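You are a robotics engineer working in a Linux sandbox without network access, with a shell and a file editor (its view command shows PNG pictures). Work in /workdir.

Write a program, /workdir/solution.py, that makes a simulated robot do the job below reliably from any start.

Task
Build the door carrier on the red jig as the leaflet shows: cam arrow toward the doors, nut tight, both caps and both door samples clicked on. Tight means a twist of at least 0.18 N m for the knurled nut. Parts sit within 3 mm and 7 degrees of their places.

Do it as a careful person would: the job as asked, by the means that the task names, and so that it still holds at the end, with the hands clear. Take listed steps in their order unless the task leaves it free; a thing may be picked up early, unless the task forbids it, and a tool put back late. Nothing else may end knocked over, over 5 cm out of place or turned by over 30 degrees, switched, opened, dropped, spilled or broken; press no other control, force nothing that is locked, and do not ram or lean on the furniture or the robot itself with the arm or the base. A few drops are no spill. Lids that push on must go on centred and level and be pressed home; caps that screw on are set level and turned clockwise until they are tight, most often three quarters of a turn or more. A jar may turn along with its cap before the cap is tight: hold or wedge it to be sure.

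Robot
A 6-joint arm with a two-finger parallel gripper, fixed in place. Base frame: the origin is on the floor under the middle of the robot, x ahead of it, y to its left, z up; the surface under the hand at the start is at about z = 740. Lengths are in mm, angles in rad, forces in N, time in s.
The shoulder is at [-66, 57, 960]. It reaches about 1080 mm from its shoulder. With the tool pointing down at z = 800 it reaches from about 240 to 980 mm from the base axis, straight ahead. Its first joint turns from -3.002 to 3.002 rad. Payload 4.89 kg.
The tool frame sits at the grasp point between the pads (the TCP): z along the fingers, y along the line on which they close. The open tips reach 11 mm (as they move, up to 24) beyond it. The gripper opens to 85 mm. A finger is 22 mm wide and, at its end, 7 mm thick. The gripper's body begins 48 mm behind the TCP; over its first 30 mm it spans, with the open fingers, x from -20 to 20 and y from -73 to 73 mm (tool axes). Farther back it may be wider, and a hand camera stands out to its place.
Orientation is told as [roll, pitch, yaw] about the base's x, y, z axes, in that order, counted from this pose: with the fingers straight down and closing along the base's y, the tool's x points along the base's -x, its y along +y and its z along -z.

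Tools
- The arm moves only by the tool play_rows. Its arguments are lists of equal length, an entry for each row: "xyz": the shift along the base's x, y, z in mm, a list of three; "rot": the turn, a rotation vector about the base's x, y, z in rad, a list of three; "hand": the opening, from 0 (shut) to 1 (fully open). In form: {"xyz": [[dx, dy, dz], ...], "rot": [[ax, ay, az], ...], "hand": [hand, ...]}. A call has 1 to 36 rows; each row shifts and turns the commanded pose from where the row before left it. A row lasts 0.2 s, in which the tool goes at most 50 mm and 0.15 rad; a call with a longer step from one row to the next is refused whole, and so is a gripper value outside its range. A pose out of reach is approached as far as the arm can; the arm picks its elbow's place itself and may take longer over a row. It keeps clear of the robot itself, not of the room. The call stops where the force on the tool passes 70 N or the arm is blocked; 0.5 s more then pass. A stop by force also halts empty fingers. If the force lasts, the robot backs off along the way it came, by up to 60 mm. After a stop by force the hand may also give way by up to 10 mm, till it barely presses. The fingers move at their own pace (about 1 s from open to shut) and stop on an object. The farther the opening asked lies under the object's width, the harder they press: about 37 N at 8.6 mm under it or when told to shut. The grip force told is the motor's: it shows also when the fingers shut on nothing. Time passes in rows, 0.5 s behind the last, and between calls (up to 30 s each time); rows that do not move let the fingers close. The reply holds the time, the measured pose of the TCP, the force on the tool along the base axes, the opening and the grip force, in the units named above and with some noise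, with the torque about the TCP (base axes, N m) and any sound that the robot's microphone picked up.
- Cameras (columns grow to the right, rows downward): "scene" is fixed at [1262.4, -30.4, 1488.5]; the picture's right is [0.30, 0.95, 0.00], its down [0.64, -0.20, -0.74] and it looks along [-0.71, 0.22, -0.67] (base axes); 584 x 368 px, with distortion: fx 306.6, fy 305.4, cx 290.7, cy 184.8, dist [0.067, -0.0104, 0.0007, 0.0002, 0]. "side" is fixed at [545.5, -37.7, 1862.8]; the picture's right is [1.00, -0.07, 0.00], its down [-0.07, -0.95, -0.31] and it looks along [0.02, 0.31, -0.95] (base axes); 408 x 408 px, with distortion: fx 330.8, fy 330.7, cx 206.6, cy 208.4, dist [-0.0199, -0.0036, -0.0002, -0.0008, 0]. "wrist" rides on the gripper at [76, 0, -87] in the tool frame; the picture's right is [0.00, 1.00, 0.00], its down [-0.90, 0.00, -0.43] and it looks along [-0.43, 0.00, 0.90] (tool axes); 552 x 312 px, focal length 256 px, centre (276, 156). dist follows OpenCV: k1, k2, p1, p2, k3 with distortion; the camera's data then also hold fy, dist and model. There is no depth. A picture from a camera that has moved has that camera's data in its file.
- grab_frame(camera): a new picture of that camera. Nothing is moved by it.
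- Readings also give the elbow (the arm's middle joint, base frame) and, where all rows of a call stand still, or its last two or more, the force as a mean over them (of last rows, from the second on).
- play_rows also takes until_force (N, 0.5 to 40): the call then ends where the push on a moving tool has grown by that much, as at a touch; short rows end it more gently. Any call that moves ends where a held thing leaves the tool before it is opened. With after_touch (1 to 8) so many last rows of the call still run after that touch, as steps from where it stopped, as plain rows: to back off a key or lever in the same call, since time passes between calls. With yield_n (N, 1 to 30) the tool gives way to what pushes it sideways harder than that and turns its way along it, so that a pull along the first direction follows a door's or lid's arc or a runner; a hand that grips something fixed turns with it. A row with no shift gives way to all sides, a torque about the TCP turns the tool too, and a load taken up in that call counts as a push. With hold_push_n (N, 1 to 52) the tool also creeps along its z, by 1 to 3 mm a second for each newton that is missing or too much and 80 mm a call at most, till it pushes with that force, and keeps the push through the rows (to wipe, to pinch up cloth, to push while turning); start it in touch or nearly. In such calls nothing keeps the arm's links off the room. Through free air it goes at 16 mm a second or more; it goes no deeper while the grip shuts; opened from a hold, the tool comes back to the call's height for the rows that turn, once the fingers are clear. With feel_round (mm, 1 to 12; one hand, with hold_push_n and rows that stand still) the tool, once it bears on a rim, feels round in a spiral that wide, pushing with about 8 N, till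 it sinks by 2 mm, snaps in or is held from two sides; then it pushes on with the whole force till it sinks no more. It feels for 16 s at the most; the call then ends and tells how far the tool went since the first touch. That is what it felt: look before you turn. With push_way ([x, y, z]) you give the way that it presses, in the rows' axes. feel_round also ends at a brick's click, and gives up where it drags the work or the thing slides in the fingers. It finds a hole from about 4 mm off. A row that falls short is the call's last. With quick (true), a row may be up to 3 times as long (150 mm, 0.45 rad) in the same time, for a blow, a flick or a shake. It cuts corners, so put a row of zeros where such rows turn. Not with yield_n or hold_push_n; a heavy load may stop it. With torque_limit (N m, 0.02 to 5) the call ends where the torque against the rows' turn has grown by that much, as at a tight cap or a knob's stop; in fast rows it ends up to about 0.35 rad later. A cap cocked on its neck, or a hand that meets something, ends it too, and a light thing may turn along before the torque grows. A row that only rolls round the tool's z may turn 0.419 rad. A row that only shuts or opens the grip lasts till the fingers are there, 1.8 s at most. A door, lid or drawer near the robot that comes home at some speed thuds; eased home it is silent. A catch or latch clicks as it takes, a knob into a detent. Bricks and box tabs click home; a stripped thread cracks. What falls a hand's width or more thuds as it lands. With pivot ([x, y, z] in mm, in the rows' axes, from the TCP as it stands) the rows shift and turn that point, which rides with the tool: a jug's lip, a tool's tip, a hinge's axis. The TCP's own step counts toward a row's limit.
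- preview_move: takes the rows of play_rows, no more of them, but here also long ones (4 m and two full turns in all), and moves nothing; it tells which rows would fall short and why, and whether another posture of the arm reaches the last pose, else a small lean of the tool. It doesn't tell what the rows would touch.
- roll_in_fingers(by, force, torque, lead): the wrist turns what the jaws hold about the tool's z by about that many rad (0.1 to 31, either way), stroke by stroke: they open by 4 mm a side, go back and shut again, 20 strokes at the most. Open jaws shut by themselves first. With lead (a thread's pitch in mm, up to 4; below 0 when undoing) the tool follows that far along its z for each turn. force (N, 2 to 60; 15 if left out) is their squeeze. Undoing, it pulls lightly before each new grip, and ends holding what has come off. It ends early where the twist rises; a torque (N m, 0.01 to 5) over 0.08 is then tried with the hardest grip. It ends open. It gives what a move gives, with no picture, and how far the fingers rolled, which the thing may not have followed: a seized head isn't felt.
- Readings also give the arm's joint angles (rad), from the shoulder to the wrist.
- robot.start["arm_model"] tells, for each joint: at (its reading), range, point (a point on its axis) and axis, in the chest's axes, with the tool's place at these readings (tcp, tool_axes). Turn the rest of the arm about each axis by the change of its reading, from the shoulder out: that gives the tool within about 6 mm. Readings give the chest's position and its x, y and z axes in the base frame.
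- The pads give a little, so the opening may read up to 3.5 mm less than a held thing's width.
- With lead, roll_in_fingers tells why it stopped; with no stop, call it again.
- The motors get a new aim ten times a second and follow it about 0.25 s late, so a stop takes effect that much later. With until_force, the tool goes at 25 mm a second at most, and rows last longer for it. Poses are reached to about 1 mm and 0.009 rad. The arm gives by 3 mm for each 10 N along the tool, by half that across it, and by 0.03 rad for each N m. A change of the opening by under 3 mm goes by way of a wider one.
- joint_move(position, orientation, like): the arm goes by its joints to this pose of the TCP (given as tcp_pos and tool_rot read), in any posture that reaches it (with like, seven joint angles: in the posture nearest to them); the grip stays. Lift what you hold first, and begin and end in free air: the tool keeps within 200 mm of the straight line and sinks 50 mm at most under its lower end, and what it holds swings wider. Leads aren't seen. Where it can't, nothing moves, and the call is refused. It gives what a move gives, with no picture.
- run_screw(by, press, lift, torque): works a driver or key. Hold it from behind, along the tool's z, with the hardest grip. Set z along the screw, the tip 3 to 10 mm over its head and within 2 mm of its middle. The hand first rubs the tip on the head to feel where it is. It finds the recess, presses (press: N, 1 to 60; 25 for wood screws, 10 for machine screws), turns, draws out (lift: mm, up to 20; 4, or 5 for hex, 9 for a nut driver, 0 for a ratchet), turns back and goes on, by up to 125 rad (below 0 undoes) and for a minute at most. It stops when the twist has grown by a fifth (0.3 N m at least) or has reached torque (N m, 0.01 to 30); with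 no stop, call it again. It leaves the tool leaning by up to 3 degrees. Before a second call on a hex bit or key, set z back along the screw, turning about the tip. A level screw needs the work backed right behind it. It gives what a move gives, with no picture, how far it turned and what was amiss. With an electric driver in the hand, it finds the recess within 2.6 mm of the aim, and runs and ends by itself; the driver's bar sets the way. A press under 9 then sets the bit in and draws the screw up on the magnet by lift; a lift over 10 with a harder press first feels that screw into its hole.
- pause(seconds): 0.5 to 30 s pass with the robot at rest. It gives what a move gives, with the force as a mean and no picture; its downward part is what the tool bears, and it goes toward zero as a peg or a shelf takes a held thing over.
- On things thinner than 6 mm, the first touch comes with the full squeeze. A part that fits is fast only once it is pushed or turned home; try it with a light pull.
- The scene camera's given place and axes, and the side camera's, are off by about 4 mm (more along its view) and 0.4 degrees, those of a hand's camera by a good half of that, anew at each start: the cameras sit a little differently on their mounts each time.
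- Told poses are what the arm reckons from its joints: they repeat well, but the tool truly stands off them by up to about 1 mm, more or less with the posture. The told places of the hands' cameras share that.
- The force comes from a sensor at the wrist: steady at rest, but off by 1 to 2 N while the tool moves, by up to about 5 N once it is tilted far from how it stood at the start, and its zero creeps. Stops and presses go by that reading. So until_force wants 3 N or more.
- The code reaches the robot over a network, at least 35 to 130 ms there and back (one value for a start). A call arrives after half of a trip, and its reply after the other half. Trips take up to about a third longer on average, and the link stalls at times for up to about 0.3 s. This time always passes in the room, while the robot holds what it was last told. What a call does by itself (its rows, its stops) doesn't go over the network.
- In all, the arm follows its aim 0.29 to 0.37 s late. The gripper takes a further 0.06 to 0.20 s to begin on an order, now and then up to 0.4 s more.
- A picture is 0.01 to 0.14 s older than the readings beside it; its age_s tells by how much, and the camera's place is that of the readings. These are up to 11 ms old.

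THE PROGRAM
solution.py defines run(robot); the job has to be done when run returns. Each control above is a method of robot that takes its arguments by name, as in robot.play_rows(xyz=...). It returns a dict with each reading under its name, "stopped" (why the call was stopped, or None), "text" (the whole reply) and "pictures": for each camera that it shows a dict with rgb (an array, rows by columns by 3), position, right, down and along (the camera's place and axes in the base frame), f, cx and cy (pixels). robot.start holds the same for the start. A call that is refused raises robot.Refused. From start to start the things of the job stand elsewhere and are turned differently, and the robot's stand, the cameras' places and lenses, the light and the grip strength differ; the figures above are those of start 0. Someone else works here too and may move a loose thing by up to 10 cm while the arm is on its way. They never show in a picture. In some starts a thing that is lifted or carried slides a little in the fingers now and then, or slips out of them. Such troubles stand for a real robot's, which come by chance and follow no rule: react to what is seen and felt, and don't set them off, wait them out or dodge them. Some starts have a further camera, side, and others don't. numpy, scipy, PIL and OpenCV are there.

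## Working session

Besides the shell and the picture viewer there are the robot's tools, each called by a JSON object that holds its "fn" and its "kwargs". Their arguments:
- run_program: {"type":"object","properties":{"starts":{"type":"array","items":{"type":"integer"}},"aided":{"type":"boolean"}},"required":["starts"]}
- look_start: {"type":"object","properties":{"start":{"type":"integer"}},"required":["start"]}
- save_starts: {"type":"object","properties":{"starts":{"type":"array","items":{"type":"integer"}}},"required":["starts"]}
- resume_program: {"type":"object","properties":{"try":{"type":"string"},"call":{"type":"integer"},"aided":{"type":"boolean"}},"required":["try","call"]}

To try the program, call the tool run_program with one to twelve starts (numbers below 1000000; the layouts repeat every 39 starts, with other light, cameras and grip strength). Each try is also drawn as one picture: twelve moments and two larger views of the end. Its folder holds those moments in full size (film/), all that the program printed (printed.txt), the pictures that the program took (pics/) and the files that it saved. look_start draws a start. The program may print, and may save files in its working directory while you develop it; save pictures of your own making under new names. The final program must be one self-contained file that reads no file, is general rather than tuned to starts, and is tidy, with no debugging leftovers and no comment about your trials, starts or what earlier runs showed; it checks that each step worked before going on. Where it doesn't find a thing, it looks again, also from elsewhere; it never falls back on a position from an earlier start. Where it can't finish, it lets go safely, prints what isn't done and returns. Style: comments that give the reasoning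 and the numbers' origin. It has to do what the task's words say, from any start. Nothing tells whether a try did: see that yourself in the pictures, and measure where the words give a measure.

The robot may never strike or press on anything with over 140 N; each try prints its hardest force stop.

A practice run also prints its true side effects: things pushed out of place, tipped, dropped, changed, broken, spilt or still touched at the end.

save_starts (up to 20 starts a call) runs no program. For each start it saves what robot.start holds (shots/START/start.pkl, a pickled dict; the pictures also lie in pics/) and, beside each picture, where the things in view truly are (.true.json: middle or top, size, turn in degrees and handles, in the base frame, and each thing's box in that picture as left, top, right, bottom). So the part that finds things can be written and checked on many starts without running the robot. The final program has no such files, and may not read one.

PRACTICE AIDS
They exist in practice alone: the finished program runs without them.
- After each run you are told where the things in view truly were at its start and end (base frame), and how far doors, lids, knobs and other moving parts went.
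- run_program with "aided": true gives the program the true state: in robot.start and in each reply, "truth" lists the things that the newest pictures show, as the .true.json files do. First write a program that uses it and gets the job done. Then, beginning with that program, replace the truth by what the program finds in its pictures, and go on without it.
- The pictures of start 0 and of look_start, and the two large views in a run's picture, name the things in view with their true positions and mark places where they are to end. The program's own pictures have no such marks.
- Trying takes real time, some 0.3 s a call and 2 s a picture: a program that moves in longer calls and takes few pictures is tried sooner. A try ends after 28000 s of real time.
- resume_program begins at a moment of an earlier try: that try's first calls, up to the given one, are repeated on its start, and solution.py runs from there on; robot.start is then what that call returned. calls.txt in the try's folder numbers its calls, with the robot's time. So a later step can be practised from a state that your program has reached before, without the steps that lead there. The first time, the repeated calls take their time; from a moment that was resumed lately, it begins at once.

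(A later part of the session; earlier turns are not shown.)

```bash
cd /workdir; cat src/b_shapes.py
```

```text
# ======================================================================================
# The things of the job. Sizes in mm, measured on close pictures from several sides.
# Each shape's origin lies on its underside, under the hole or pin that locates it.
# ======================================================================================

def rod(r, x, y, z0, z1):
    return prism(circle(r, x, y, 16), z0, z1)


def pin(x, y, z0, z1):
    """An 8 mm pin whose last 4 mm taper."""
    return [rod(4, x, y, z0, z1 - 4), np.array([ring(circle(4, x, y, 16), z1 - 4), ring(circle(2.6, x, y, 16), z1)])]


def swept(profile, y0, y1):
    """A profile given in x and z, drawn out along y."""
    x, z = np.array(profile, float).T
    return np.array([np.c_[x, np.full(len(x), y), z] for y in (y0, y1)])


def rounded_box(x0, x1, y0, y1, z0, z1, r=2.5):
    """Rounded long edges count only where they form the outline, hence the fine facets."""
    a = rad([0, 22.5, 45, 67.5, 90])
    section = np.concatenate([np.c_[y + r * np.cos(a + k * np.pi / 2), z + r * np.sin(a + k * np.pi / 2)]
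                              for k, (y, z) in enumerate([(y1 - r, z1 - r), (y0 + r, z1 - r),
                                                          (y0 + r, z0 + r), (y1 - r, z0 + r)])])
    return np.array([np.c_[np.full(len(section), x), section] for x in (x0, x1)])


def on_top(outline, z):
    return ring(outline, z), Z


def arm_seat(side):
    """An arm's place on the jig: on pins 40 and 70 mm from the stud, 45 degrees off the middle."""
    return flat(0, 0, 100, rad(-90 + 45 * side)) @ flat(40, 0, 0)


JIG_LABEL = box(-25.5, 25.5, -150.1, -131, 10.8, 10.9)


def jig_shape():
    """Origin: on the table under the stud; the doors come at -y, the dampers at +y."""
    solids = [prism(mirrored([(129.8, -165), (169.7, -110), (60.5, 64)]), 0, 10.9),
              prism(mirrored([(44.8, -75.2), (74.7, -45.3), (74.7, 61.4)]), 92.6, 99.9),
              box(-6.8, 6.8, -6.8, 6.8, 99.9, 122.1), rod(4.75, 0, 0, 122.1, 138.5),
              box(-61.8, 61.8, 33.6, 55.8, 99.9, 108.4)]
    marks = [(JIG_LABEL[1], Z)]
    for side in (-1, 1):
        marks.append(on_top(rect(7.4 * side, 58.7 * side, 37.2, 52.1), 108.4))
        on_arm = pin(0, 0, -0.1, 17.1) + pin(30, 0, -0.1, 17.1) + [
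            box(120.6, 138.2, -24.6, 24.6, -89.1, -22.5),
            box(120.6, 138.2, 18.6, 24.6, -22.5, -16), box(120.6, 138.2, -24.6, -18.6, -22.5, -16)]
        solids += [apply(arm_seat(side), s) for s in on_arm]
    return Shape(solids, marks, bulk=[rod(22, 0, 0, 10.9, 92.6)], step=4)


def board_shape(side):
    """side is +1 for the right board and -1 for the left, its mirror image."""
    fittings = [box(-97, -61, 11, 59, 12, 44), box(-97, -61, -129, -78, 12, 22), rod(3, -6.5, -30.5, 12, 18)]
    fittings += [box(x, x + 7, y, y + 16, 12, 33) for x in (53.5, 79) for y in (41, 133)]
    return Shape([box(-115, 115, -165, 165, 0, 12)], bulk=[s * (side, 1, 1) for s in fittings], step=6)


def holder_shape(side):
    """The socket opens toward +x; the side block of the right holder lies at -y."""
    mouth = np.array([(61.2, -11.1, 3.5), (61.2, 11.1, 3.5), (61.2, 11.1, 19.6), (61.2, -11.1, 19.6)])
    return Shape([rounded_box(-20.2, 61.2, -15.9, 15.9, 0, 27),
                  rounded_box(4, 59, -28.9, -15.9, 2.5, 23.2) * (1, side, 1)],
                 [on_top(circle(3.8), 27), on_top(circle(7, 45), 27), on_top(rect(14, 19.9, -8.4, 8.4), 27),
                  on_top(rect(23, 28.9, -8.4, 8.4), 27), (mouth, X)])


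def door_shape():
    """The panel's back lies at y = 0; the tongue points along +y, its middle at z = 86.5."""
    taper = np.array([[(-w, y, 86.5 - h), (w, y, 86.5 - h), (w, y, 86.5 + h), (-w, y, 86.5 + h)]
                      for w, y, h in ((10.25, 43.7, 7.5), (6.05, 50.1, 3.5))])
    plate = swept([(31.5, 95.3), (-31.5, 95.3), (-31.5, 70), (-24, 62), (24, 62), (31.5, 70)], 0, 4.6)
    knob = swept(circle(10, 0, 49, 12), -35.5, -17.8)
    return Shape([box(-59.9, 59.9, -17.8, 0, 0, 99.8), plate, box(-12.5, 12.5, 4.6, 24.5, 75.5, 97.8),
                  box(-10.25, 10.25, 24.5, 43.7, 79, 94), taper], bulk=[knob], step=3)


def cam_shape():
    """A disc drawn out to a nose along +x, which carries the arrow."""
    a = rad(np.linspace(53.5, 306.5, 27))
    outline = np.r_[28 * np.c_[np.cos(a), np.sin(a)], [(41.2, -1.6), (41.2, 1.6)]]
    return Shape([prism(outline, 0, 12)], [on_top(rect(-7.3, 7.3, -7.3, 7.3), 12),
                                           on_top([(21.7, -7.5), (38, 0), (21.7, 7.5)], 12)])


def washer_shape(r, height, hole):
    return Shape([prism(circle(r, n=32), 0, height)],
                 [on_top(circle(hole), height), (ring(circle(hole), 0), -Z)])


LEAFLET_SLOPE = pose((0, 0, 9), X * rad(60))  # an A3 sheet that leans back by 30 degrees
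SHAPES = {
    "jig": jig_shape(),
    "left board": board_shape(-1),
    "right board": board_shape(1),
    "leaflet": Shape([apply(LEAFLET_SLOPE, box(-210, 210, 0, 297, -2, 0))],
                     bulk=[np.array([[(x, 2, 0), (x, 200, 0), (x, 125, 215)] for x in (-200, 200)], float)], step=8),
    "arm": Shape([box(-20.5, 48.2, -18, 18, 0, 12.5),
                  swept([(48.2, 0), (110.4, -22), (110.4, -9.5), (48.2, 12.5)], -18, 18),
                  box(110.4, 203.4, -18, 18, -22, -9.5), box(200.3, 203.4, -18, 18, -9.5, 11.8),
                  *pin(182, 0, -9.5, 36.4)],
                 [on_top(circle(4.4), 12.5), on_top(circle(4.4, 30), 12.5)], step=3),
    "left holder": holder_shape(-1),
    "right holder": holder_shape(1),
    "door": door_shape(),
    "damper": Shape([box(-25, 25, -6.9, 6.9, 0, 17.8),
                     np.array([np.c_[np.full(16, x), circle(1.9, 0, 4.8, 16)] for x in (25, 38)])], step=2),
    "cam": cam_shape(),
    "nut": washer_shape(16.5, 14.7, 5.4),
    "bush": washer_shape(12.8, 7.7, 4.5),
    "cap": Shape([prism(circle(9.9, n=32), 0, 12.8),
                  np.array([ring(circle(9.9, n=32), 12.8), ring(circle(9.1, n=32), 13.8)])],
                 [(ring(circle(4.3), 0), -Z)]),
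}
SIDES = {1: "right", -1: "left"}
ROUND = ("nut", "bush", "cap")  # any turn about their own z is as good as another
TWO_FACED = ("nut", "bush")  # and these are the same upside down
COLOUR_OF = {**dict.fromkeys(SHAPES, "grey"), "jig": "red", "left board": "wood", "right board": "wood",
             "leaflet": "white", "damper": "blue", "bush": "brass", "cam": "dark", "cap": "dark"}


@functools.lru_cache(None)
def rests(kind):
    """The turns (upright first) in which a part lies still: tipping it by 13 degrees lifts it."""
    shape, ups = SHAPES[kind], [Z]
    if shape.radius > 150:
        return [np.eye(4)]
    for up in -ConvexHull(shape.corners).equations[:, :3]:
        tipped = apply(pose(turn=turn_between(Z, up)), unit(ring(circle(np.tan(rad(13))), 1)))
        heights = ((shape.centre - shape.corners) @ np.r_[[up], tipped].T).max(0)
        like = [np.cos(np.arccos(u[2]) - np.arccos(np.clip(up[2], -1, 1))) if kind in ROUND else u @ up for u in ups]
        if heights[0] < heights[1:].min() + 0.06 and max(like) < np.cos(rad(15)) and (up[2] > -0.9 or kind not in TWO_FACED):
            ups.append(unit(up))
    return [pose(turn=turn_between(up, Z)) for up in ups]


# The hand. Its camera sits in the tool frame as the robot's description gives it.
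HAND_CAMERA = pose((75.6, 0, -87), np.array([(0, 1, 0), (-0.9027, 0, -0.4303), (-0.4303, 0, 0.9027)]).T)
FULL_OPENING = 85.0


def tip_reach(opening):
    """How far the tips stand beyond the TCP: they ride on links of 57 mm (11 open, 24 shut)."""
    return np.sqrt(57.05 ** 2 - (opening / 2 - 5.2) ** 2) - 32.6


@functools.lru_cache(None)
def finger_shape(opening):
    """What the fingers hide in the hand camera's picture, with a millimetre to spare."""
    h, tip = opening / 2, tip_reach(opening)
    one = [box(-12, 12, h - 1, h + 8, tip - 38, tip + 1), box(-10, 10, h + 7, h + 15, tip - 38, tip - 4),
           box(-16, 16, h - 1, h + 20, tip - 58, tip - 36), box(-15, 15, h + 15, h + 36, tip - 56, tip - 37),
           np.array([ring(rect(-15, 15, h + 15, h + 36), tip - 45), ring(rect(-15, 15, 45, 75), -70)])]
    return Shape([], bulk=one + [s * (1, -1, 1) for s in one])


def hand_boxes(opening, shut=None):
    """Boxes (low and high corners, y >= 0 half) round the hand while it shuts down to `shut`."""
    shut = opening if shut is None else shut
    h, inner, high, low = opening / 2, shut / 2, tip_reach(opening), tip_reach(shut)
    return np.array([
        [(-11, inner, high - 8), (11, h + 7.5, low)],  # tips
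        [(-11, inner, high - 38), (11, h + 14, low - 6)],  # fingers
        [(-16, inner, high - 58), (16, h + 32, low - 36)],  # knuckles
        [(-19, -9, -50), (19, min(h + 44, 74), low - 52)],  # links
        [(-30, -9, -90), (30, 46, -50)], [(-19, -9, -90), (19, 74, -48)],  # body
        [(-43, -9, -290), (43, 45, -85)],  # flange and wrist
        [(40, -9, -130), (108, 20, -72)], [(-60, -9, -128), (-30, 25, -76)],  # camera, cable box
    ], float)


@functools.lru_cache(None)
def hand_skin(opening, shut):
    """Points on those boxes, 12 mm apart and up to the flange."""
    points = []
    for low, high in hand_boxes(opening, shut):
        low = np.maximum(low, (-200, 0, -200))
        grid = np.meshgrid(*[np.linspace(a, b, int((b - a) / 12) + 2) for a, b in zip(low, high)])
        grid = np.stack(grid, -1).reshape(-1, 3)
        points.append(grid[((grid == low) | (grid == high)).any(1)])
    points = np.concatenate(points)
    return np.r_[points, points * (1, -1, 1)]
```

```bash
cd /workdir; cat src/c_vision.py
```

```text
# ======================================================================================
# Pictures, and fitting a shape's edges to them
# ======================================================================================

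# Colours as (log red/green, log blue/green), counted from the table's own blue, which takes
# out the light's and the camera's cast. Shadows leave these alone. Black and white are "grey".
COLOURS = {"table": [(0, 0)], "wood": [(0.33, -0.45)], "red": [(0.58, -0.16), (0.9, -0.2)],
           "blue": [(-0.16, 0.23)], "brass": [(0.38, -0.85)], "grey": [(0.18, -0.16)],
           "robot": [(-0.17, 0.03)]}


def chroma(rgb):
    logs = np.log(cv2.GaussianBlur(rgb.astype(np.float32), (0, 0), 0.7) + 8)
    return logs[..., ::2] - logs[..., 1:2]


class Camera:
    """What all pictures of one camera share: the correction of its told pose, and its cast."""

    def __init__(self):
        self.mount = np.eye(4)
        self.cast = np.array([-0.13, 0.07])  # the table in neutral light

    def learn_cast(self, seen):
        """Take the table's colour from chroma samples, of which most are the table's."""
        self.cast = np.median(seen, axis=0)
        for _ in range(4):
            off = np.linalg.norm(seen - self.cast, axis=1)
            self.cast = np.median(seen[off < off.min() + 0.07], axis=0)


class View:
    """One picture with the pose of its camera (x right, y down, z along the view)."""

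    def __init__(self, picture, camera=None, opening=None):
        self.f, self.centre = picture["f"], np.array([picture["cx"], picture["cy"]])
        rgb = np.ascontiguousarray(picture["rgb"])
        if "dist" in picture:
            lens = np.array([[self.f, 0, picture["cx"]], [0, picture["fy"], picture["cy"]], [0, 0, 1]])
            ideal = np.array([[self.f, 0, picture["cx"]], [0, self.f, picture["cy"]], [0, 0, 1]])
            rgb = cv2.undistort(rgb, lens, np.array(picture["dist"], float), None, ideal)
        self.rgb, self.camera = rgb, camera or Camera()
        axes = Rotation.from_matrix(np.array([picture[k] for k in ("right", "down", "along")]).T)
        self.told = pose(picture["position"], axes.as_matrix())
        self.screens = []  # (shape, pose) of what stands before everything else
        if opening is not None:
            self.screens.append((finger_shape(round(opening)), self.told @ inv(HAND_CAMERA)))

    def levels(self):
        return self.rgb.astype(np.float32)

    def tones(self):
        """For each of the COLOURS, and for "white" and "dark", how well each pixel matches it (0 to 1)."""
        seen = chroma(self.rgb) - self.camera.cast.astype(np.float32)
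        far = np.array([np.min([np.hypot(seen[..., 0] - a, seen[..., 1] - b) for a, b in spots], axis=0)
                        for spots in COLOURS.values()])
        share = np.exp((far.min(0) - far) / 0.025)
        tones = dict(zip(COLOURS, (share / share.sum(0)).astype(np.float16)))
        light = self.rgb.mean(2)
        tones["white"] = tones["grey"] * (light > 1.25 * np.average(light, weights=tones["table"] + 1e-4))
        tones["dark"] = tones["grey"] - tones["white"]
        return tones

    @property
    def T(self):
        return self.told @ self.camera.mount

    @property
    def eye(self):
        return self.T[:3, 3]

    def project(self, points):
        q = apply(inv(self.T), points)
        return self.centre + self.f * q[..., :2] / np.maximum(q[..., 2:], 1.0)

    def rays(self, pixels):
        p = (np.asarray(pixels, float) - self.centre) / self.f
        return np.concatenate([p, np.ones_like(p[..., :1])], -1) @ self.T[:3, :3].T

    def on_level(self, pixels, z):
        rays = self.rays(pixels)
        return self.eye + rays * (z - self.eye[2]) / np.minimum(rays[..., 2:], -1e-3)

    def inside(self, pixels, margin=2.0):
        size = np.array(self.rgb.shape[1::-1])
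        return ((pixels > margin) & (pixels < size - 1 - margin)).all(-1)

    def sees(self, points, others=()):
        """Which points lie in the picture, behind neither the hand nor the other things."""
        seen = self.inside(self.project(points))
        for shape, T in [*self.screens, *others]:
            if seen.any():
                seen[seen] = ~shape.hides(T, self.eye, points[seen])
        return seen

    def colours(self, pixels):
        p = np.asarray(pixels, np.float32)
        grid = p.reshape(-1, p.shape[-2] if p.ndim > 2 else 1, 2)
        out = cv2.remap(self.levels, grid, None, cv2.INTER_LINEAR, borderMode=cv2.BORDER_REPLICATE)
        return out.reshape(*p.shape[:-1], 3)

    def tone_at(self, colour, points):
        x, y = np.rint(self.project(points)).astype(int).T
        rows, columns = self.rgb.shape[:2]
        return self.tones[colour][y.clip(0, rows - 1), x.clip(0, columns - 1)].astype(float)

    def mask(self, solids, T):
        """The pixels that these solids of a thing at T cover."""
        corners = [apply(T, solid.reshape(-1, 3)) for solid in solids]
        return painted(self.rgb.shape[:2], [self.project(c) for c in corners if ((c - self.eye) @ self.T[:3, 2]).max() > 5])


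def painted(size, point_sets):
    """A mask of the convex hulls of some sets of (column, row) points."""
    out = np.zeros(size, np.uint8)
    for points in point_sets:
        hull = cv2.convexHull(np.clip(points, -2e4, 2e4).astype(np.float32))
        cv2.fillConvexPoly(out, np.round(hull * 8).astype(np.int32), 1, shift=3)
    return out


class Edges:
    """A shape's visible edge samples in one view, with the contrast along their normals."""

    STEP = 0.5  # px between the entries of a profile

    def __init__(self, view, shape, T, others, reach):
        index = shape.visible(T, view.eye)
        self.index = index = index[view.sees(apply(T, shape.points[index]), others)]
        self.count = len(index)
        if not self.count:
            return
        self.points = points = apply(T, shape.points[index])
        self.pixels = view.project(points)
        tangent = unit(view.project(points + 0.2 * shape.along[index] @ T[:3, :3].T) - self.pixels)
        self.normal = tangent[:, ::-1] * (1, -1)
        # pixels along the normal for each mm that a point moves
        q = apply(inv(view.T), points)
        self.gain = (np.c_[self.normal, -(self.normal * q[:, :2]).sum(1) / q[:, 2]]
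                     * view.f / q[:, 2:]) @ view.T[:3, :3].T
        self.offsets = np.arange(-np.ceil(reach), np.ceil(reach) + 0.01, self.STEP)
        s = np.r_[self.offsets[0] - [1, 0.5], self.offsets, self.offsets[-1] + [0.5, 1]]
        line = self.pixels[:, None] + s[:, None] * self.normal[:, None]
        left, mid, right = view.colours([line + k * tangent[:, None] for k in (-1, 0, 1)])
        strip = (left + mid + right) / 3
        across = np.linalg.norm(strip[:, 4:] - strip[:, :-4], axis=2)
        along = np.linalg.norm(ndimage.uniform_filter1d(left - right, 3, axis=1)[:, 2:-2], axis=2)
        self.slope = across
        # Contrast against the local brightness; edges that cross the sample's do not count.
        contrast = np.maximum(across - 0.6 * along, 0) / (strip[:, 2:-2].mean(2) + 25)
        peak = across >= ndimage.maximum_filter1d(across, 5, axis=1)
        peak[:, [0, -1]] = False
        self.strength = peak * contrast ** 2 / (contrast ** 2 + 0.12 ** 2)

    def jacobian(self, origin, axes):
        """Pixels per mm of shift and per rad of turn about `origin`, along the given axes."""
        return np.c_[self.gain @ axes, np.cross(self.points - origin, self.gain) @ axes]

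    def spread(self, width):
        """Profiles in which a peak also counts, for less, up to `width` px beside it."""
        out = self.strength.copy()
        for k in range(1, int(width / self.STEP) + 1):
            fade = 1 - (k * self.STEP / (width + self.STEP)) ** 2
            out[:, k:] = np.maximum(out[:, k:], fade * self.strength[:, :-k])
            out[:, :-k] = np.maximum(out[:, :-k], fade * self.strength[:, k:])
        return out

    def match(self, width):
        """Offset (px) and weight of the best peak near each sample."""
        vote = self.strength / (1 + (self.offsets / width) ** 2) ** 2
        best = np.clip(vote.argmax(1), 1, len(self.offsets) - 2)
        row = np.arange(self.count)
        a, b, c = (self.slope[row, best + k] for k in (-1, 0, 1))
        fine = np.clip(0.5 * (a - c) / np.minimum(a - 2 * b + c, -1e-3), -1, 1)
        return self.offsets[best] + fine * self.STEP, vote[row, best]


class Fit:
    def __init__(self, T, score, count):
        self.T, self.score, self.count = T, score, count


def nudged(T, delta, origin, axes):
    return pose(origin + axes @ delta[:3], axes @ delta[3:]) @ shifted(T, -origin)


def fit(shape, T, views, sigma, others=(), axes=None, pivot=None, search=True):
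    """The pose near T at which the shape's edges lie best on those of the pictures.

    sigma: how far T may be off (three mm, three rad; 0 keeps that freedom fixed), along
    `axes` and about `pivot` (a point of the shape). A coarse vote over many poses comes
    first, so that a neighbouring edge does not catch the fit; least squares follow.
    The score is the share of the visible edges that was found.
    """
    sigma = np.asarray(sigma, float)
    axes = np.eye(3) if axes is None else axes
    pivot = shape.middle if pivot is None else np.asarray(pivot, float)
    dice = np.random.default_rng(0)
    moved = np.zeros(6)

    def edges(reach):
        found = [Edges(v, shape, T, others, reach) for v in views]
        return [e for e in found if e.count]

    doubt = sigma
    while search:
        scale = max(v.f / np.linalg.norm(v.eye - apply(T, pivot)) for v in views)
        reach = 2.5 * scale * np.hypot(doubt[:3].max(), doubt[3:].max() * shape.radius * 0.7)
        if reach < 3:
            break
        found = edges(min(reach, 40) + 2)
        if not found:
            break
        trials = np.r_[np.zeros((1, 6)), dice.normal(size=(1200, 6))]
        votes = np.zeros(len(trials))
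        for e in found:
            some = np.unique(np.linspace(0, e.count - 1, 160).astype(int))
            table = np.pad(e.spread(max(1.0, reach / 6))[some], ((0, 0), (1, 1)))
            shift = e.jacobian(apply(T, pivot), axes)[some] @ (trials * doubt).T
            column = np.clip(np.rint((shift - e.offsets[0]) / e.STEP) + 1, 0, table.shape[1] - 1).astype(int)
            votes += np.take_along_axis(table, column, 1).mean(0) * e.count
        far = (((moved + trials * doubt) / np.maximum(sigma, 1e-9)) ** 2).sum(1)
        best = trials[np.argmax(votes / sum(e.count for e in found) - 0.004 * far)] * doubt
        T, moved, doubt = nudged(T, best, apply(T, pivot), axes), moved + best, doubt / 3
    score = count = 0
    for width in (2.0, 1.5, 1.0, 1.0):
        found = edges(4)
        count = sum(e.count for e in found)
        if count < 8:
            return Fit(T, 0.0, count)
        J = np.concatenate([e.jacobian(apply(T, pivot), axes) for e in found]) * sigma
        offset, weight = np.concatenate([e.match(width) for e in found], axis=1)
        score = np.concatenate([e.match(1.5)[1] for e in found]).mean()
        # Neighbouring samples err alike, so each is trusted to 1 px only.
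        step = np.linalg.solve((J.T * weight) @ J + np.eye(6),
                               J.T @ (weight * offset) - moved / np.maximum(sigma, 1e-9)) * sigma
        T, moved = nudged(T, step, apply(T, pivot), axes), moved + step
    return Fit(T, score, count)


def calibrate(shape, T, views):
    """Correct the hand camera's mount on a shape seen from several sides.

    Returns the shape's pose. Each view may be off by a little on its own, as the arm's
    reckoning differs with its posture.
    """
    # how far off the mount (3 mm, 0.3 degrees), the level shape and the single views may be
    sigma = np.r_[[2.5] * 3, [0.005] * 3, 8, 8, 0.4, 0.001, 0.001, 0.05, [0.3] * (3 * len(views))]
    moved = np.r_[np.zeros(12), *[(fit(shape, T, [v], [4, 4, 3, 0, 0, 0]).T - T)[:3, 3] for v in views]]
    for width in (3, 3, 2.5, 2, 1.5, 1.2, 1, 1):
        normal, pull = np.eye(len(sigma)), -moved / sigma
        for k, view in enumerate(views):
            own = slice(12 + 3 * k, 15 + 3 * k)
            edges = Edges(view, shape, shifted(T, moved[own]), (), 2 * width + 2)
            if edges.count:
                offset, weight = edges.match(width)
                J = np.zeros((edges.count, len(sigma)))
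                J[:, :6] = -edges.jacobian(view.eye, view.T[:3, :3])
                J[:, 6:12], J[:, own] = edges.jacobian(T[:3, 3], np.eye(3)), edges.gain
                J *= sigma
                normal, pull = normal + (J.T * weight) @ J, pull + J.T @ (weight * offset)
        step = np.linalg.solve(normal, pull) * sigma
        views[0].camera.mount = views[0].camera.mount @ pose(step[:3], step[3:6])
        T, moved = nudged(T, step[6:12], T[:3, 3], np.eye(3)), moved + step
    return T
```

```bash
cd /workdir; cat src/d_motion.py
```

```text
# ======================================================================================
# The arm: what it reaches, what stands in its way, and moving it
# ======================================================================================

DOWN = np.diag([-1.0, 1.0, -1.0])  # the tool's axes at roll = pitch = yaw = 0


class Trouble(Exception):
    """A step did not work out; whoever catches this looks again and retries, or gives up."""


class Dropped(Trouble):
    """What the fingers held has slipped out of them."""


class Kinematics:
    """Closed-form joint angles of this six-joint arm, in the elbow-up posture it starts in."""

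    def __init__(self, start):
        model = start["arm_model"]
        p, axis = np.array(model["point"]), np.array(model["axis"])
        self.foot = np.array(start["chest position"]) + p[0]
        self.upper, self.fore = (np.linalg.norm(np.cross(b - a, axis[1])) for a, b in ((p[1], p[3]), (p[3], p[4])))
        self.offset = (p[5] - p[0]) @ axis[1]
        self.link = (p[5] - p[6]) @ axis[5]
        self.hand = (np.array(model["tcp"]) - p[5]) @ axis[6]

    def solve(self, T):
        """(reach to spare in mm, turn of the first joint, of the last, points along the wrist)."""
        wrist = T[:3, 3] - self.hand * T[:3, 2] - self.foot
        r = np.hypot(*wrist[:2])
        first = np.arctan2(wrist[1], wrist[0]) - np.arcsin(min(1.0, self.offset / r))
        out, side = np.array([np.cos(first), np.sin(first), 0]), np.array([-np.sin(first), np.cos(first), 0])
        link = unit(np.cross(T[:3, 2], side))
        bend = wrist - self.link * link
        span = np.hypot(bend @ out, bend[2])
        last = np.arctan2(T[:3, 0] @ np.cross(link, T[:3, 2]), -T[:3, 0] @ link)
        # Stay off a stretched or folded elbow, the wrist's singular pose and the last joint's end.
        spare = min(self.upper + self.fore - 6 - span, bend @ out - 200,
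                    300 * (0.9 - abs(T[:3, 2] @ side)), 300 * (2.97 - abs(last)))
        end = bend - self.offset * side
        lift = np.arctan2(bend[2], bend @ out) + np.arccos(min(1.0, span / (self.upper + self.fore)))
        elbow = self.upper * (np.cos(lift) * out + np.sin(lift) * Z)
        return spare, first, last, self.foot + np.array([wrist, bend, *np.linspace(end, elbow, 5)[:4]])

    def reaches(self, T, spare=0.0):
        return self.solve(T)[0] >= spare

    def lean_and_spin(self, T):
        """The tool's lean from straight down, and its yaw counted as the joints wind it up."""
        lean = turn_between(-Z, T[:3, 2])
        spin = yaw_of(pose(turn=-lean)[:3, :3] @ T[:3, :3] @ DOWN)
        _, first, last, _ = self.solve(T)
        return np.r_[lean, first - last + wrap(spin - first + last)]

    def between(self, A, B, step=45.0, turn=0.14):
        """Poses along the straight way from A to B that do not wind the last joint past its end."""
        a, b = self.lean_and_spin(A), self.lean_and_spin(B)
        n = int(max(np.linalg.norm(B[:3, 3] - A[:3, 3]) / step,
                    (np.linalg.norm(b[:3] - a[:3]) + abs(b[3] - a[3])) / turn)) + 1
        poses = []
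        for t in np.arange(1, n + 1) / n:
            c = a + t * (b - a)
            poses.append(pose(A[:3, 3] + t * (B[:3, 3] - A[:3, 3]),
                              (pose(turn=c[:3]) @ flat(0, 0, 0, c[3]))[:3, :3] @ DOWN))
        return poses


class Thing:
    def __init__(self, kind, T):
        self.kind, self.shape, self.T = kind, SHAPES[kind], T
        self.built = False  # whether it sits in its place on the jig

    @property
    def middle(self):
        return apply(self.T, self.shape.middle)


class World:
    """The things that have been found, as obstacles and as screens before the camera."""

    CELL, CORNER, CELLS = 5.0, np.array([-1150.0, -1300.0]), (520, 520)  # a map round the whole reach

    def __init__(self, kinematics):
        self.kinematics = kinematics
        self.table = 740.0
        self.things = []
        self.top = np.full(self.CELLS, 1e3, np.float32)  # mm inside the table's outline
        self.room = np.full(self.CELLS, 1e3, np.float32)  # mm from where a wall may stand

    def cells(self, points):
        index = np.clip(np.rint((points[..., :2] - self.CORNER) / self.CELL).astype(int), 0, self.CELLS[0] - 1)
        return index[..., 0], index[..., 1]

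    def set_outline(self, points):
        """Walls may stand right at the table's edges, except on the robot's side."""
        def inside(points):
            hull = cv2.convexHull(np.transpose(self.cells(points)[::-1]).astype(np.int32))
            filled = cv2.fillConvexPoly(np.zeros(self.CELLS, np.uint8), hull, 1)
            return self.CELL * (cv2.distanceTransform(filled, cv2.DIST_L2, 5)
                                - cv2.distanceTransform(1 - filled, cv2.DIST_L2, 5))
        self.top = inside(points)
        self.room = inside(np.r_[points[:, :2], circle(380, *self.kinematics.foot[:2])]) + 25

    def heights(self, margins, but=()):
        """For each margin, a map of the highest point within that distance."""
        top = np.full(self.CELLS, self.table, np.float32)
        for thing in self.things:
            if thing not in but:
                points = apply(thing.T, thing.shape.skin)
                np.maximum.at(top, self.cells(points), points[:, 2])
        return [cv2.dilate(top, disc(margin / self.CELL)) for margin in margins]

    def all(self, *kinds):
        return [t for t in self.things if t.kind in kinds]

    def screens(self, *but):
        return [(t.shape, t.T) for t in self.things if t not in but]

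    def clearance(self, T, boxes, but=(), enough=40.0):
        """The least gap (mm, `enough` at most) between the hand at T, its arm and all else."""
        half = (boxes[:, 1] - boxes[:, 0]) / 2
        centre = boxes.mean(1)
        lowest = (T[2, 3] + centre[:, 0] * T[2, 0] + centre[:, 2] * T[2, 2] - np.abs(centre[:, 1] * T[2, 1])
                  - half @ np.abs(T[2, :3])).min()
        gap = min(enough, lowest - self.table)
        joints = self.kinematics.solve(T)[3]
        axis = T[:3, 3] - np.outer([0, 80, 160, 240], T[:3, 2])
        rim = apply(T, [(108, 0, -100), (-60, 0, -100), (0, 74, -50), (0, -74, -50), (0, 0, 20)])
        tips = np.array([(x, sign * y, boxes[0, 1, 2]) for x in (-11, 11) for y in boxes[0, :, 1] for sign in (-1, 1)])
        gap = min(gap, joints[:, 2].min() - 62 - self.table,
                  self.room[self.cells(rim)].min(), self.room[self.cells(joints[:2])].min() - 62)
        for thing in self.things:
            if thing in but or np.linalg.norm(np.r_[axis, joints] - thing.middle, axis=1).min() > thing.shape.radius + 190:
                continue
            points = apply(thing.T, thing.shape.skin)
            points = points[points[:, 2] > lowest - gap]
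            if not len(points):
                continue
            if points[:, 2].max() > joints[:, 2].min() - 62 - gap:  # the wrist's bodies are 62 mm round
                gap = min(gap, np.linalg.norm(points[:, None] - joints, axis=2).min() - 62)
            if np.linalg.norm(T[:3, 3] - thing.middle) < thing.shape.radius + 60:  # corners slip between skin points
                gap = min(gap, -thing.shape.depth_inside(apply(inv(thing.T) @ T, tips)).max())
            local = apply(inv(T), points)
            local[:, 1] = np.abs(local[:, 1])
            local = local[((local > boxes[:, 0].min(0) - enough) & (local < boxes[:, 1].max(0) + enough)).all(1)]
            if len(local):
                out = np.abs(local[:, None] - centre) - half
                gap = min(gap, (np.linalg.norm(np.maximum(out, 0), axis=2) + np.minimum(out.max(2), 0)).min())
        return gap


class Hand:
    """Sends the rows, keeps track of the commanded pose and knows what the fingers hold."""

    def __init__(self, robot, world):
        self.robot, self.world, self.kinematics = robot, world, world.kinematics
        self.camera = Camera()
        self.held = self.grip = self.width = None  # the thing in the fingers, its pose in the tool frame, its width
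        self.heard = ""  # the sounds since this was last emptied
        self._read(robot.start)
        self.aim, self.asked = self.T, min(self.opening, FULL_OPENING)

    def _read(self, reply):
        self.reply = reply
        self.T = pose(reply["tcp_pos"], Rotation.from_euler("xyz", reply["tool_rot"]).as_matrix() @ DOWN)
        self.opening, self.force = reply["opening"], np.array(reply["contact_force"])
        self.heard += str(reply.get("heard") or "")
        if self.held:
            self.held.T = self.T @ self.grip

    def call(self, control, **arguments):
        """One control of the robot after which the commanded pose is known only as measured."""
        try:
            self._read(getattr(self.robot, control)(**arguments))
        except self.robot.Refused as refusal:
            raise Trouble(f"{control} was refused: {refusal}")
        self.aim = self.T
        if self.held and ("left the tool" in (self.reply["stopped"] or "") or self.opening < self.width - 6):
            kind, self.held = self.held.kind, None
            raise Dropped(f"the {kind} slipped out of the fingers")
        return self.reply

    def play(self, poses, opening=None, **manner):
        """Go through the poses, a row each. Returns why the robot stopped early, if it did."""
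        if opening is not None:
            self.asked = float(np.clip(opening, 0, FULL_OPENING))
        for k in range(0, len(poses), 36):
            chain = [self.aim, *poses[k:k + 36]]
            self.call("play_rows", xyz=[(b[:3, 3] - a[:3, 3]).tolist() for a, b in zip(chain, chain[1:])],
                      rot=[rotvec(b[:3, :3] @ a[:3, :3].T).tolist() for a, b in zip(chain, chain[1:])],
                      hand=[self.asked / FULL_OPENING] * (len(chain) - 1), **manner)
            if self.reply["stopped"]:
                return self.reply["stopped"]
            if not set(manner) - {"until_force"} and np.linalg.norm(self.T[:3, 3] - chain[-1][:3, 3]) < 15:
                self.aim = chain[-1]
        return None

    def line(self, T, step=45.0, opening=None, **manner):
        return self.play(self.kinematics.between(self.aim, T, step), opening, **manner)

    def settle(self, goal):
        """Bring the measured pose as near to a close goal as the robot can.

        Its aim moves in whole steps of 1 mm and 0.009 rad, so whole steps are asked for.
        """
        for _ in range(3):
            shift = np.round(goal[:3, 3] - self.T[:3, 3])
            turn = np.round(rotvec(goal[:3, :3] @ self.T[:3, :3].T) / 0.009) * 0.009
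            if np.abs(goal[:3, 3] - self.T[:3, 3]).max() < 0.62 and np.abs(rotvec(goal @ inv(self.T))).max() < 0.0055:
                break
            if self.line(nudged(self.aim, np.r_[shift, turn], self.aim[:3, 3], np.eye(3)), 25):
                raise Trouble(f"the hand was stopped: {self.reply['stopped']}")

    def touch(self, shift, force=6.0):
        """Move straight until the push has grown by `force`. Returns whether it did."""
        return bool(self.line(shifted(self.aim, shift), max(2.0, np.linalg.norm(shift) / 30), until_force=force))

    def set_opening(self, opening):
        self.play([self.aim], opening)

    def rise(self, height):
        """Go straight up to that height over the table, or as near to it as the arm reaches."""
        for z in np.arange(self.world.table + height, self.aim[2, 3], -20):
            above = shifted(self.aim, Z * (z - self.aim[2, 3]))
            if self.kinematics.reaches(above):
                return self.line(above, 30)

    def boxes(self, opening=None):
        """The hand's boxes, and those round the solids of what it holds."""
        boxes = list(hand_boxes(self.opening if opening is None else max(opening, self.opening),
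                                self.opening if opening is None else min(opening, self.opening)))
        for solid in self.held.shape.solids if self.held else ():
            p = apply(self.grip, solid.reshape(-1, 3))
            boxes.append([(p[:, 0].min(), -9, p[:, 2].min()), (p[:, 0].max(), np.abs(p[:, 1]).max(), p[:, 2].max())])
        return np.array(boxes)

    def gap(self, T, opening=None, enough=40.0):
        return self.world.clearance(T, self.boxes(opening), [self.held], enough)

    def outside(self, opening):
        """Points on the hand and on what it holds (tool frame), about 12 mm apart."""
        points = [hand_skin(round(max(opening, self.opening)), round(min(opening, self.opening)))]
        if self.held:
            skin = self.held.shape.skin
            points.append(apply(self.grip, skin[np.unique(np.round(skin / 8), axis=0, return_index=True)[1]]))
        return np.concatenate(points)

    def route(self, goal, opening):
        """Poses along the best of some bowed ways to the goal, each no higher than it must be.

        A way keeps 22 mm clear, and 8 mm near its ends; it leaves and reaches them upright.
        Height costs most with a load, since a thing that falls from low down stays near.
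        """
        world, kinematics, start = self.world, self.kinematics, self.aim
        tight, wide, wider = world.heights((9, 24, 75), [self.held])
        wide = np.maximum(wide, world.table + 14)  # a small part may lie where none was seen
        outside = self.outside(opening)
        straight = [start] + kinematics.between(start, goal, 14, 0.07)
        t = np.linspace(0, 1, len(straight))
        across = unit(np.cross(Z, goal[:3, 3] - start[:3, 3] + X * 1e-3))
        length = np.linalg.norm((goal - start)[:2, 3])

        def reached(T):
            inward = unit((kinematics.foot - T[:3, 3]) * (1, 1, 0))
            near = np.linalg.norm((kinematics.foot - T[:3, 3])[:2]) < 500
            for shift in np.arange(0, 130, 10) * (-1 if near else 1):
                if kinematics.reaches(shifted(T, inward * shift), -3):
                    return shifted(T, inward * shift)

        def room(T):
            return world.room[world.cells(apply(T, outside))].min()

        def least(T):
            from_end = min(np.linalg.norm((T - end)[:2, 3]) for end in (start, goal))
            heights, spare = (tight, 6) if from_end < 45 else (wide, 22)
            points, joints = apply(T, outside), kinematics.solve(T)[3]
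            lacking = max((heights[world.cells(points)] + spare - points[:, 2]).max(),
                          (wider[world.cells(joints)] + 66 - joints[:, 2]).max())
            return T[2, 3] + lacking + 1e3 * (room(T) < wall)

        best, wall = None, min(0, room(start) - 5, room(goal) - 5)
        for bow in (0, 60, -60, 130, -130, 220, -220):
            if bow and (abs(bow) > length + 60 and best or best and best[0] < np.hypot(length, 2 * bow) + 60):
                continue
            way = [shifted(T, across * bow * np.sin(np.pi * k)) for T, k in zip(straight, t)]
            for _ in range(2):  # higher up the reach is shorter
                way = [reached(T) for T in way]
                if any(T is None for T in way):
                    break
                at = np.array([T[:3, 3] for T in way])
                along = np.r_[0, np.cumsum(np.maximum(np.linalg.norm(np.diff(at[:, :2], axis=0), axis=1), 4))]
                z = np.array([least(T) for T in way])
                z = np.maximum(z, [T[2, 3] for T in straight]) if not self.held else z
                z[[0, -1]] = np.maximum(z[[0, -1]], (start[2, 3], goal[2, 3]))
                z = (z - 0.8 * np.maximum(np.abs(along[:, None] - along) - 15, 0)).max(1)
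                z = np.minimum(np.maximum.accumulate(z), np.maximum.accumulate(z[::-1])[::-1])
                way = [shifted(T, Z * (height - T[2, 3])) for T, height in zip(way, z)]
            else:
                at = np.array([T[:3, 3] for T in (start, *way, goal)])
                high = (at[1:, 2] - world.table) / 100
                cost = np.linalg.norm(np.diff(at, axis=0), axis=1) @ (1 + high ** 2 if self.held else high ** 0)
                if z.max() < world.table + 520 and (best is None or cost < best[0]):
                    best = cost, way
        if best is None:
            raise Trouble("no free way for the hand")
        return best[1]

    def go(self, goal, opening=None):
        """Travel through free air, slower with a load. The arm lags, so it rests a row at corners."""
        way = self.route(goal, self.asked if opening is None else opening)
        step = 30 if self.held else 48
        poses = []
        for leg in ([way[0]], way, [goal]):
            last = poses[-1] if poses else self.aim
            if max(np.abs(T - last).max() for T in leg) < 1e-3:
                continue
            fine = [T for a, b in zip([last, *leg], leg) for T in self.kinematics.between(a, b, 6, 0.035)]
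            for T, following in zip(fine, fine[1:]):
                if (np.linalg.norm((following - last)[:3, 3]) > step
                        or np.linalg.norm(rotvec(following @ inv(last))) > 0.145):
                    poses.append(last := T)
            poses += [fine[-1]] * (1 if leg[-1] is goal else 2)
        if self.play(poses or [goal], opening):
            raise Trouble(f"the hand was stopped on its way: {self.reply['stopped']}")

    def picture(self):
        picture = self.robot.grab_frame(camera="wrist")["pictures"]["wrist"]
        return View(picture, self.camera, self.opening)

    def stance(self, target, heading, tilt, distance):
        """The tool pose whose camera looks at the target, `tilt` from straight down."""
        camera = flat(*target, heading) @ pose(turn=-Y * tilt) @ pose(Z * distance, np.array([Y, X, -Z]).T)
        return camera @ inv(HAND_CAMERA)

    def look_at(self, target, distance, tilt=rad(20), heading=None, subject=None, unlike=()):
        """Take a picture from the handiest free pose near the wished one that shows the target.

        With `unlike` (earlier views) the line of sight differs from theirs by 25 degrees or more.
        """
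        target = np.asarray(target, float)
        now = self.kinematics.lean_and_spin(self.aim)[3]
        heading = now if heading is None else heading
        probes = target + [(0, 0, 0)]
        if subject is not None:
            top = apply(subject.T, subject.shape.corners)
            probes = top[np.linspace(0, len(top) - 1, 16).astype(int)]
        screens = self.world.screens(subject, self.held)
        options = []
        for turn, t, far in itertools.product(rad(np.arange(-180, 180, 22.5)), rad([0, 12, 25, 38, 50, 62]),
                                              (1.0, 1.2, 1.5, 1.9)):
            options.append((abs(turn) * 0.5 + abs(t - tilt) * 2 + (far - 1) * 2.5, heading + turn, t, far * distance))
        best = None
        for cost, *how in sorted(options):
            if best is not None and cost > best[0]:
                break
            T = self.stance(target, *how)
            eye = apply(T, HAND_CAMERA[:3, 3])
            if any(unit(eye - target) @ unit(v.eye - target) > np.cos(rad(25)) for v in unlike):
                continue
            if not self.kinematics.reaches(T, 5) or self.gap(T, enough=19) < 18:
                continue
            cost += 6 * np.any([shape.hides(at, eye, probes) for shape, at in screens] or [[False]], axis=0).mean()
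            if best is None or cost < best[0]:
                best = cost, T
        if best is None:
            raise Trouble("no pose to look from")
        self.go(best[1])
        return self.picture()
```

```bash
cd /workdir; cat src/e_find.py
```

```text
# ======================================================================================
# Finding things: colour tells where to try, outlines which way round, edges the exact pose
# ======================================================================================

def open_pixels(view, world, but):
    """Where a new thing could show: over the table, and behind neither the hand nor a known thing."""
    covered = np.zeros(view.rgb.shape[:2], np.uint8)
    for shape, T in view.screens + world.screens(*but):
        raised = [s for s in shape.solids if shape.radius < 150 or s[..., 2].max() > 15]  # slabs bear things
        covered |= view.mask(raised + [JIG_LABEL] * (shape is SHAPES["jig"]), T)
    return (cv2.dilate(covered, disc(2)) == 0) & (view.rgb.max(2) > 0)


class Evidence:
    """Where some views show one colour, drawn on level grids as if seen from above."""

    def __init__(self, world, views, colour, but=()):
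        self.world, self.views, self.maps = world, views, []
        for view in views:
            known = open_pixels(view, world, but)
            if colour in ("grey", "dark", "wood"):  # beyond the table's edge, the room has these colours
                rows, columns = np.indices(known.shape)
                known &= world.top[world.cells(view.on_level(np.dstack([columns, rows]), world.table))] > 8
            self.maps.append(np.dstack([view.tones[colour] * known, known]).astype(np.float32))

    def plans(self, centre, cells, cell):
        """Grid points (rows along y), and for each view the grids "shows the colour" and "shows at all"."""
        steps = np.arange(-cells, cells + 1) * cell
        points = centre + np.stack([*np.meshgrid(steps, steps), np.zeros((len(steps),) * 2)], -1)
        return points, np.array([cv2.split(cv2.remap(m, v.project(points).astype(np.float32), None, cv2.INTER_LINEAR))
                                 for v, m in zip(self.views, self.maps)])

    def blobs(self, centre, reach, radius, count):
        """The likeliest middles, best first, of patches of about that radius on the table."""
        cell = np.clip(radius / 5, 3, 8)
        points, plans = self.plans(centre, int(reach / cell), cell)
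        coloured, known = plans.sum(0)
        plan = coloured / (known + 0.3) * (self.world.top[self.world.cells(points)] > -10)
        patch = (cv2.GaussianBlur(plan, (0, 0), 0.6 * radius / cell)
                 - 0.8 * cv2.GaussianBlur(plan, (0, 0), 1.5 * radius / cell))
        peaks = (patch >= ndimage.maximum_filter(patch, int(1.4 * radius / cell) | 1)) & (patch > 0.04)
        return points[peaks][np.argsort(-patch[peaks])[:count]]

    @staticmethod
    def stencil(kind, T, eye, centre, cells, cell):
        """A thing's coloured outline on a grid as seen from the eye, and a rim round it, each summing to 1."""
        def outline(solids):
            rays = [apply(T, s.reshape(-1, 3)) - eye for s in solids]
            on_grid = [eye + r * (centre[2] - eye[2]) / np.minimum(r[:, 2:], -1) for r in rays]
            return painted((2 * cells + 1,) * 2, [(p - centre)[:, :2] / cell + cells for p in on_grid])
        solids = SHAPES[kind].solids
        inner = outline(solids) > outline(solids[1:2] if kind in ("jig", "damper") else [])  # plate and rod are grey
        rim = cv2.dilate(inner.astype(np.uint8), disc(4)) > inner
        return [(m / max(m.sum(), 1)).astype(np.float32) for m in (inner, rim)]

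    def match(self, kind, T):
        """Near 1 where the views show just this outline in this colour, 0 where they show none of it."""
        return self.search(kind, [T], 0)[0][0]

    def search(self, kind, poses, reach):
        """(match, pose), best first, for some poses, each shifted level by up to `reach` to suit best."""
        shape = SHAPES[kind]
        centre = np.mean([apply(T, shape.middle) for T in poses], axis=0)
        pixel = min(np.linalg.norm(v.eye - centre) / v.f for v in self.views)
        cell = np.clip(max(shape.radius / 22, 1.2 * pixel), 0.8, 6)
        own, free = int(1.5 * shape.radius / cell) + 5, int(reach / cell)
        shown = [(v, p) for v, p in zip(self.views, self.plans(centre, own + free, cell)[1]) if p[1].mean() > 0.1]
        found = []
        for T in poses if shown else ():
            votes, voters = 0, 0.3
            for view, (coloured, known) in shown:
                inner, rim = self.stencil(kind, T, view.eye, centre, own, cell)
                votes += cv2.matchTemplate(coloured, inner - 0.7 * rim, cv2.TM_CCORR)
                voters += cv2.matchTemplate(known, inner, cv2.TM_CCORR)
            _, best, _, (x, y) = cv2.minMaxLoc(votes / voters)
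            found.append((best, shifted(T, np.array([x - free, y - free, 0]) * cell)))
        return sorted(found, key=lambda f: -f[0]) or [(0.0, poses[0])]


def alike(kind, A, B, mm, angle):
    shape = SHAPES[kind]
    along = abs(A[:3, 2] @ B[:3, 2]) if kind in TWO_FACED else A[:3, 2] @ B[:3, 2]
    turned = np.arccos(np.clip(along, -1, 1)) if kind in ROUND else np.linalg.norm(rotvec(A @ inv(B)))
    return np.linalg.norm(apply(A, shape.centre) - apply(B, shape.centre)) < mm and turned < angle


def poses_at(kind, x, y, level, coarse=False):
    """The thing in each of its rests and at all yaws. From afar, a small part's rests all look alike."""
    shape = SHAPES[kind]
    step = 6 if shape.radius > 150 else 10 if shape.radius > 60 else 15
    return [shape.lying(flat(0, 0, 0, yaw) @ rest, x, y, level) for rest in rests(kind)[:1 if coarse and shape.radius < 40 else None]
            for yaw in rad(np.arange(0, 1 if kind in ROUND and abs(rest[2, 2]) > 0.9 else 360, step * (1 + coarse)))]


def distinct(kind, found, count, mm=10, angle=rad(35)):
    kept = []
    for match, T in sorted(found, key=lambda f: -f[0]):
        if len(kept) < count and not any(alike(kind, T, other, mm, angle) for _, other in kept):
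            kept.append((match, T))
    return kept


def find_table(world, overviews, pictures):
    """Set the table's outline and the cameras' casts. Returns views of the fixed cameras' pictures.

    In the hand camera's overviews the table is the bluest eighth. The fixed cameras also
    see the robot's blue caps, so they learn the table's colour where the overviews show it.
    """
    def largest_patch(views):
        points, plans = Evidence(world, views, "table").plans(np.r_[world.kinematics.foot[:2], world.table], 150, 10)
        labels, count = ndimage.label(ndimage.binary_opening(plans[:, 0].max(0) > 0.6))
        if not count:
            raise Trouble("the table is not in sight")
        return points[labels == 1 + np.bincount(labels.ravel())[1:].argmax()]

    seen = np.concatenate([chroma(v.rgb)[::3, ::3].reshape(-1, 2) for v in overviews])
    overviews[0].camera.learn_cast(seen[np.argsort(seen[:, 0] - seen[:, 1])[:len(seen) // 8]])
    near_part, fixed = largest_patch(overviews), []
    for view in map(View, pictures):
        x, y = view.project(near_part[view.sees(near_part)]).astype(int).T
        if len(x) > 300:
            view.camera.learn_cast(chroma(view.rgb)[y, x])
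            fixed.append(view)
    world.set_outline(largest_patch(overviews + fixed))
    return fixed


def find_large(world, views, kind, centre, reach, but=()):
    """The best fit near a centre of the jig, a board or the leaflet, which stand level on the table."""
    shape, best = SHAPES[kind], Fit(None, 0.0, 0)
    evidence = Evidence(world, views, COLOUR_OF[kind], but)
    for x, y, _ in evidence.blobs(np.r_[centre[:2], world.table + shape.middle[2] * (kind != "jig")], reach, 130, 3):
        if any(COLOUR_OF[t.kind] == COLOUR_OF[kind] and np.hypot(*(t.middle[:2] - (x, y))) < 200
               for t in world.things if t not in but):
            continue
        for match, T in distinct(kind, evidence.search(kind, poses_at(kind, x, y, world.table), 110), 3, 30, rad(15)):
            result = fit(shape, T, views, [8, 8, 0, 0, 0, 0.05], world.screens(*but))
            if match > 0.15 and result.score * result.count > best.score * best.count:
                best = result
        if best.score > 0.5:
            break
    return best.T if best.score > 0.33 else None


def board_load(side):
    """The kinds that a board has seats for, with their poses on it."""
    return [("arm", flat(-79 * side, 54.7, 44, rad(-90))), ("door", flat(60.8 * side, 94.8, 12, rad(90 * side))),
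            (f"{SIDES[side]} holder", flat(67.5 * side + 1.5, -125, 12, rad(90)))]


def identify_board(world, views, T):
    """A board's slab looks the same either way round; what stands in its seats tells them apart."""
    evidence = Evidence(world, views, "grey")
    options = [(sum(evidence.search(kind, [T @ turn @ seat], 6)[0][0] for kind, seat in board_load(side)), side, k, turn)
               for side in SIDES for k, turn in enumerate((np.eye(4), flat(0, 0, 0, np.pi)))]
    _, side, _, turn = max(options)
    return side, T @ turn


def support_levels(world, x, y, radius):
    """Heights of the level faces (table, boards, the jig's base) within `radius` of a place."""
    levels = {world.table}
    for thing in world.all("left board", "right board", "jig"):
        slab, (normals, offsets) = thing.shape.solids[0], thing.shape.faces[0]
        outside = (normals[:-2] @ apply(inv(thing.T), (x, y, 0)) - offsets[:-2]).max()
        if outside < radius:
            levels.add(world.table + slab[1, 0, 2])
        if outside < -radius:
            levels.discard(world.table)
    return sorted(levels)


def candidates(world, evidence, kind, x, y, reach, coarse=False):
    """(match, pose) of a part in each way of lying near a place, on a face that is there to bear it."""
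    shape, found = SHAPES[kind], []
    for level in support_levels(world, x, y, shape.radius + reach):
        found += [(match, T) for match, T in evidence.search(kind, poses_at(kind, x, y, level, coarse), reach)
                  if level in support_levels(world, *apply(T, shape.middle)[:2], shape.radius / 2)]
    return found


def worth(result):
    """Edges that are found speak for a pose, those that ought to show and do not against it."""
    return result.count * (result.score - 0.3)


def tipped(world, kind, T):
    """Poses like T, but leaning on something, toward all sides."""
    shape = SHAPES[kind]
    x, y, _ = apply(T, shape.centre)
    level = support_levels(world, x, y, shape.radius)[0]
    angles = (19, 38, 57) if shape.radius < 25 else (13, 26) if shape.radius < 60 else (10,)
    return [shape.lying(pose(turn=np.r_[axis, 0]) @ T, x, y, level)
            for angle in angles for axis in circle(rad(angle), n=8 if angle < 20 else 12)]


def locate(world, views, kind, x, y, reach, but=()):
    """The best fit of a loose part near a place, in whatever way it lies, or None.

    Its .match tells how well its colour suits, its .lead by what factor it beats other ways of lying.
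    """
    shape, others = SHAPES[kind], world.screens(*but)
    evidence = Evidence(world, views, COLOUR_OF[kind], but)
    fits = []

    def attempt(T, level):
        sigma = [2, 2, 0, 0, 0, 0.1] if level else [1.5, 1.5, 2, 0.12, 0.12, 0.12]
        result = fit(shape, T, views, sigma, others, pivot=shape.centre)
        result.level, result.match = level, evidence.match(kind, result.T)
        # Edges that show speak for a pose, missing ones against it. A free fit always finds a few more.
        result.rating = max(result.count * (result.score - 0.3), 1) * result.match * (1 if level else 0.85)
        if kind == "damper":  # only its low rod tells which side is up
            rod_points = apply(result.T, np.linspace((28, 0, 4.8), (37, 0, 4.8), 8))
            result.rating *= 1 + np.mean([v.tone_at("grey", rod_points) for v in views])
        fits.append(result)
        fits.sort(key=lambda f: -f.rating)

    found = candidates(world, evidence, kind, x, y, reach)
    lying = [f for rest in rests(kind) for f in distinct(kind, [f for f in found if f[1][2, :3] @ rest[2, :3] > 0.99], 3, 6)]
    lying.sort(key=lambda f: -f[0])
    leaning = [f for _, T in lying[:3] + [f for f in lying[3:] if tilt_of(f[1]) < 0.1][:2]
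               for f in evidence.search(kind, tipped(world, kind, T), 8)]
    least = 0.7 * max([match for match, _ in lying + leaning] + [0.15])
    for match, T in lying:
        if match > least:
            attempt(T, True)
    for T in [f.T for f in fits[:2]] + [T for match, T in distinct(kind, leaning, 6, 4, rad(22)) if match > least]:
        attempt(T, False)
    if not fits:
        return None
    for result in fits[:2]:
        attempt(result.T, result.level)
    best = next((f for f in fits if f.level and alike(kind, f.T, fits[0].T, 2.5, rad(7))), fits[0])
    best.lead = fits[0].rating / max([f.rating for f in fits if not alike(kind, f.T, best.T, 6, rad(25))] + [1e-3])
    if kind in TWO_FACED and best.T[2, 2] < 0:
        best.T = best.T @ pose(2 * shape.centre, X * np.pi)
    return best


def spot(world, views, kind, centre, reach, but=()):
    """Rough poses, likeliest first, of loose parts of a kind that the world does not know yet."""
    evidence = Evidence(world, views, COLOUR_OF[kind], but)
    size = np.sort(np.ptp(SHAPES[kind].corners, axis=0))
    found = []
    for x, y, _ in evidence.blobs(np.r_[centre[:2], world.table + 12], reach, np.sqrt(size[1] * size[2]) / 2, 6):
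        found += candidates(world, evidence, kind, x, y, 8 + size[2] / 4, coarse=True)
    found = [(match + 0.5 * fit(SHAPES[kind], T, views, [2, 2, 0, 0, 0, 0.15], world.screens(*but)).score, T)
             for match, T in distinct(kind, found, 5, 0.8 * size[1:].mean(), 2 * np.pi) if match > 0.18]
    return [T for rating, T in sorted(found, key=lambda f: -f[0]) if rating > 0.35]
```

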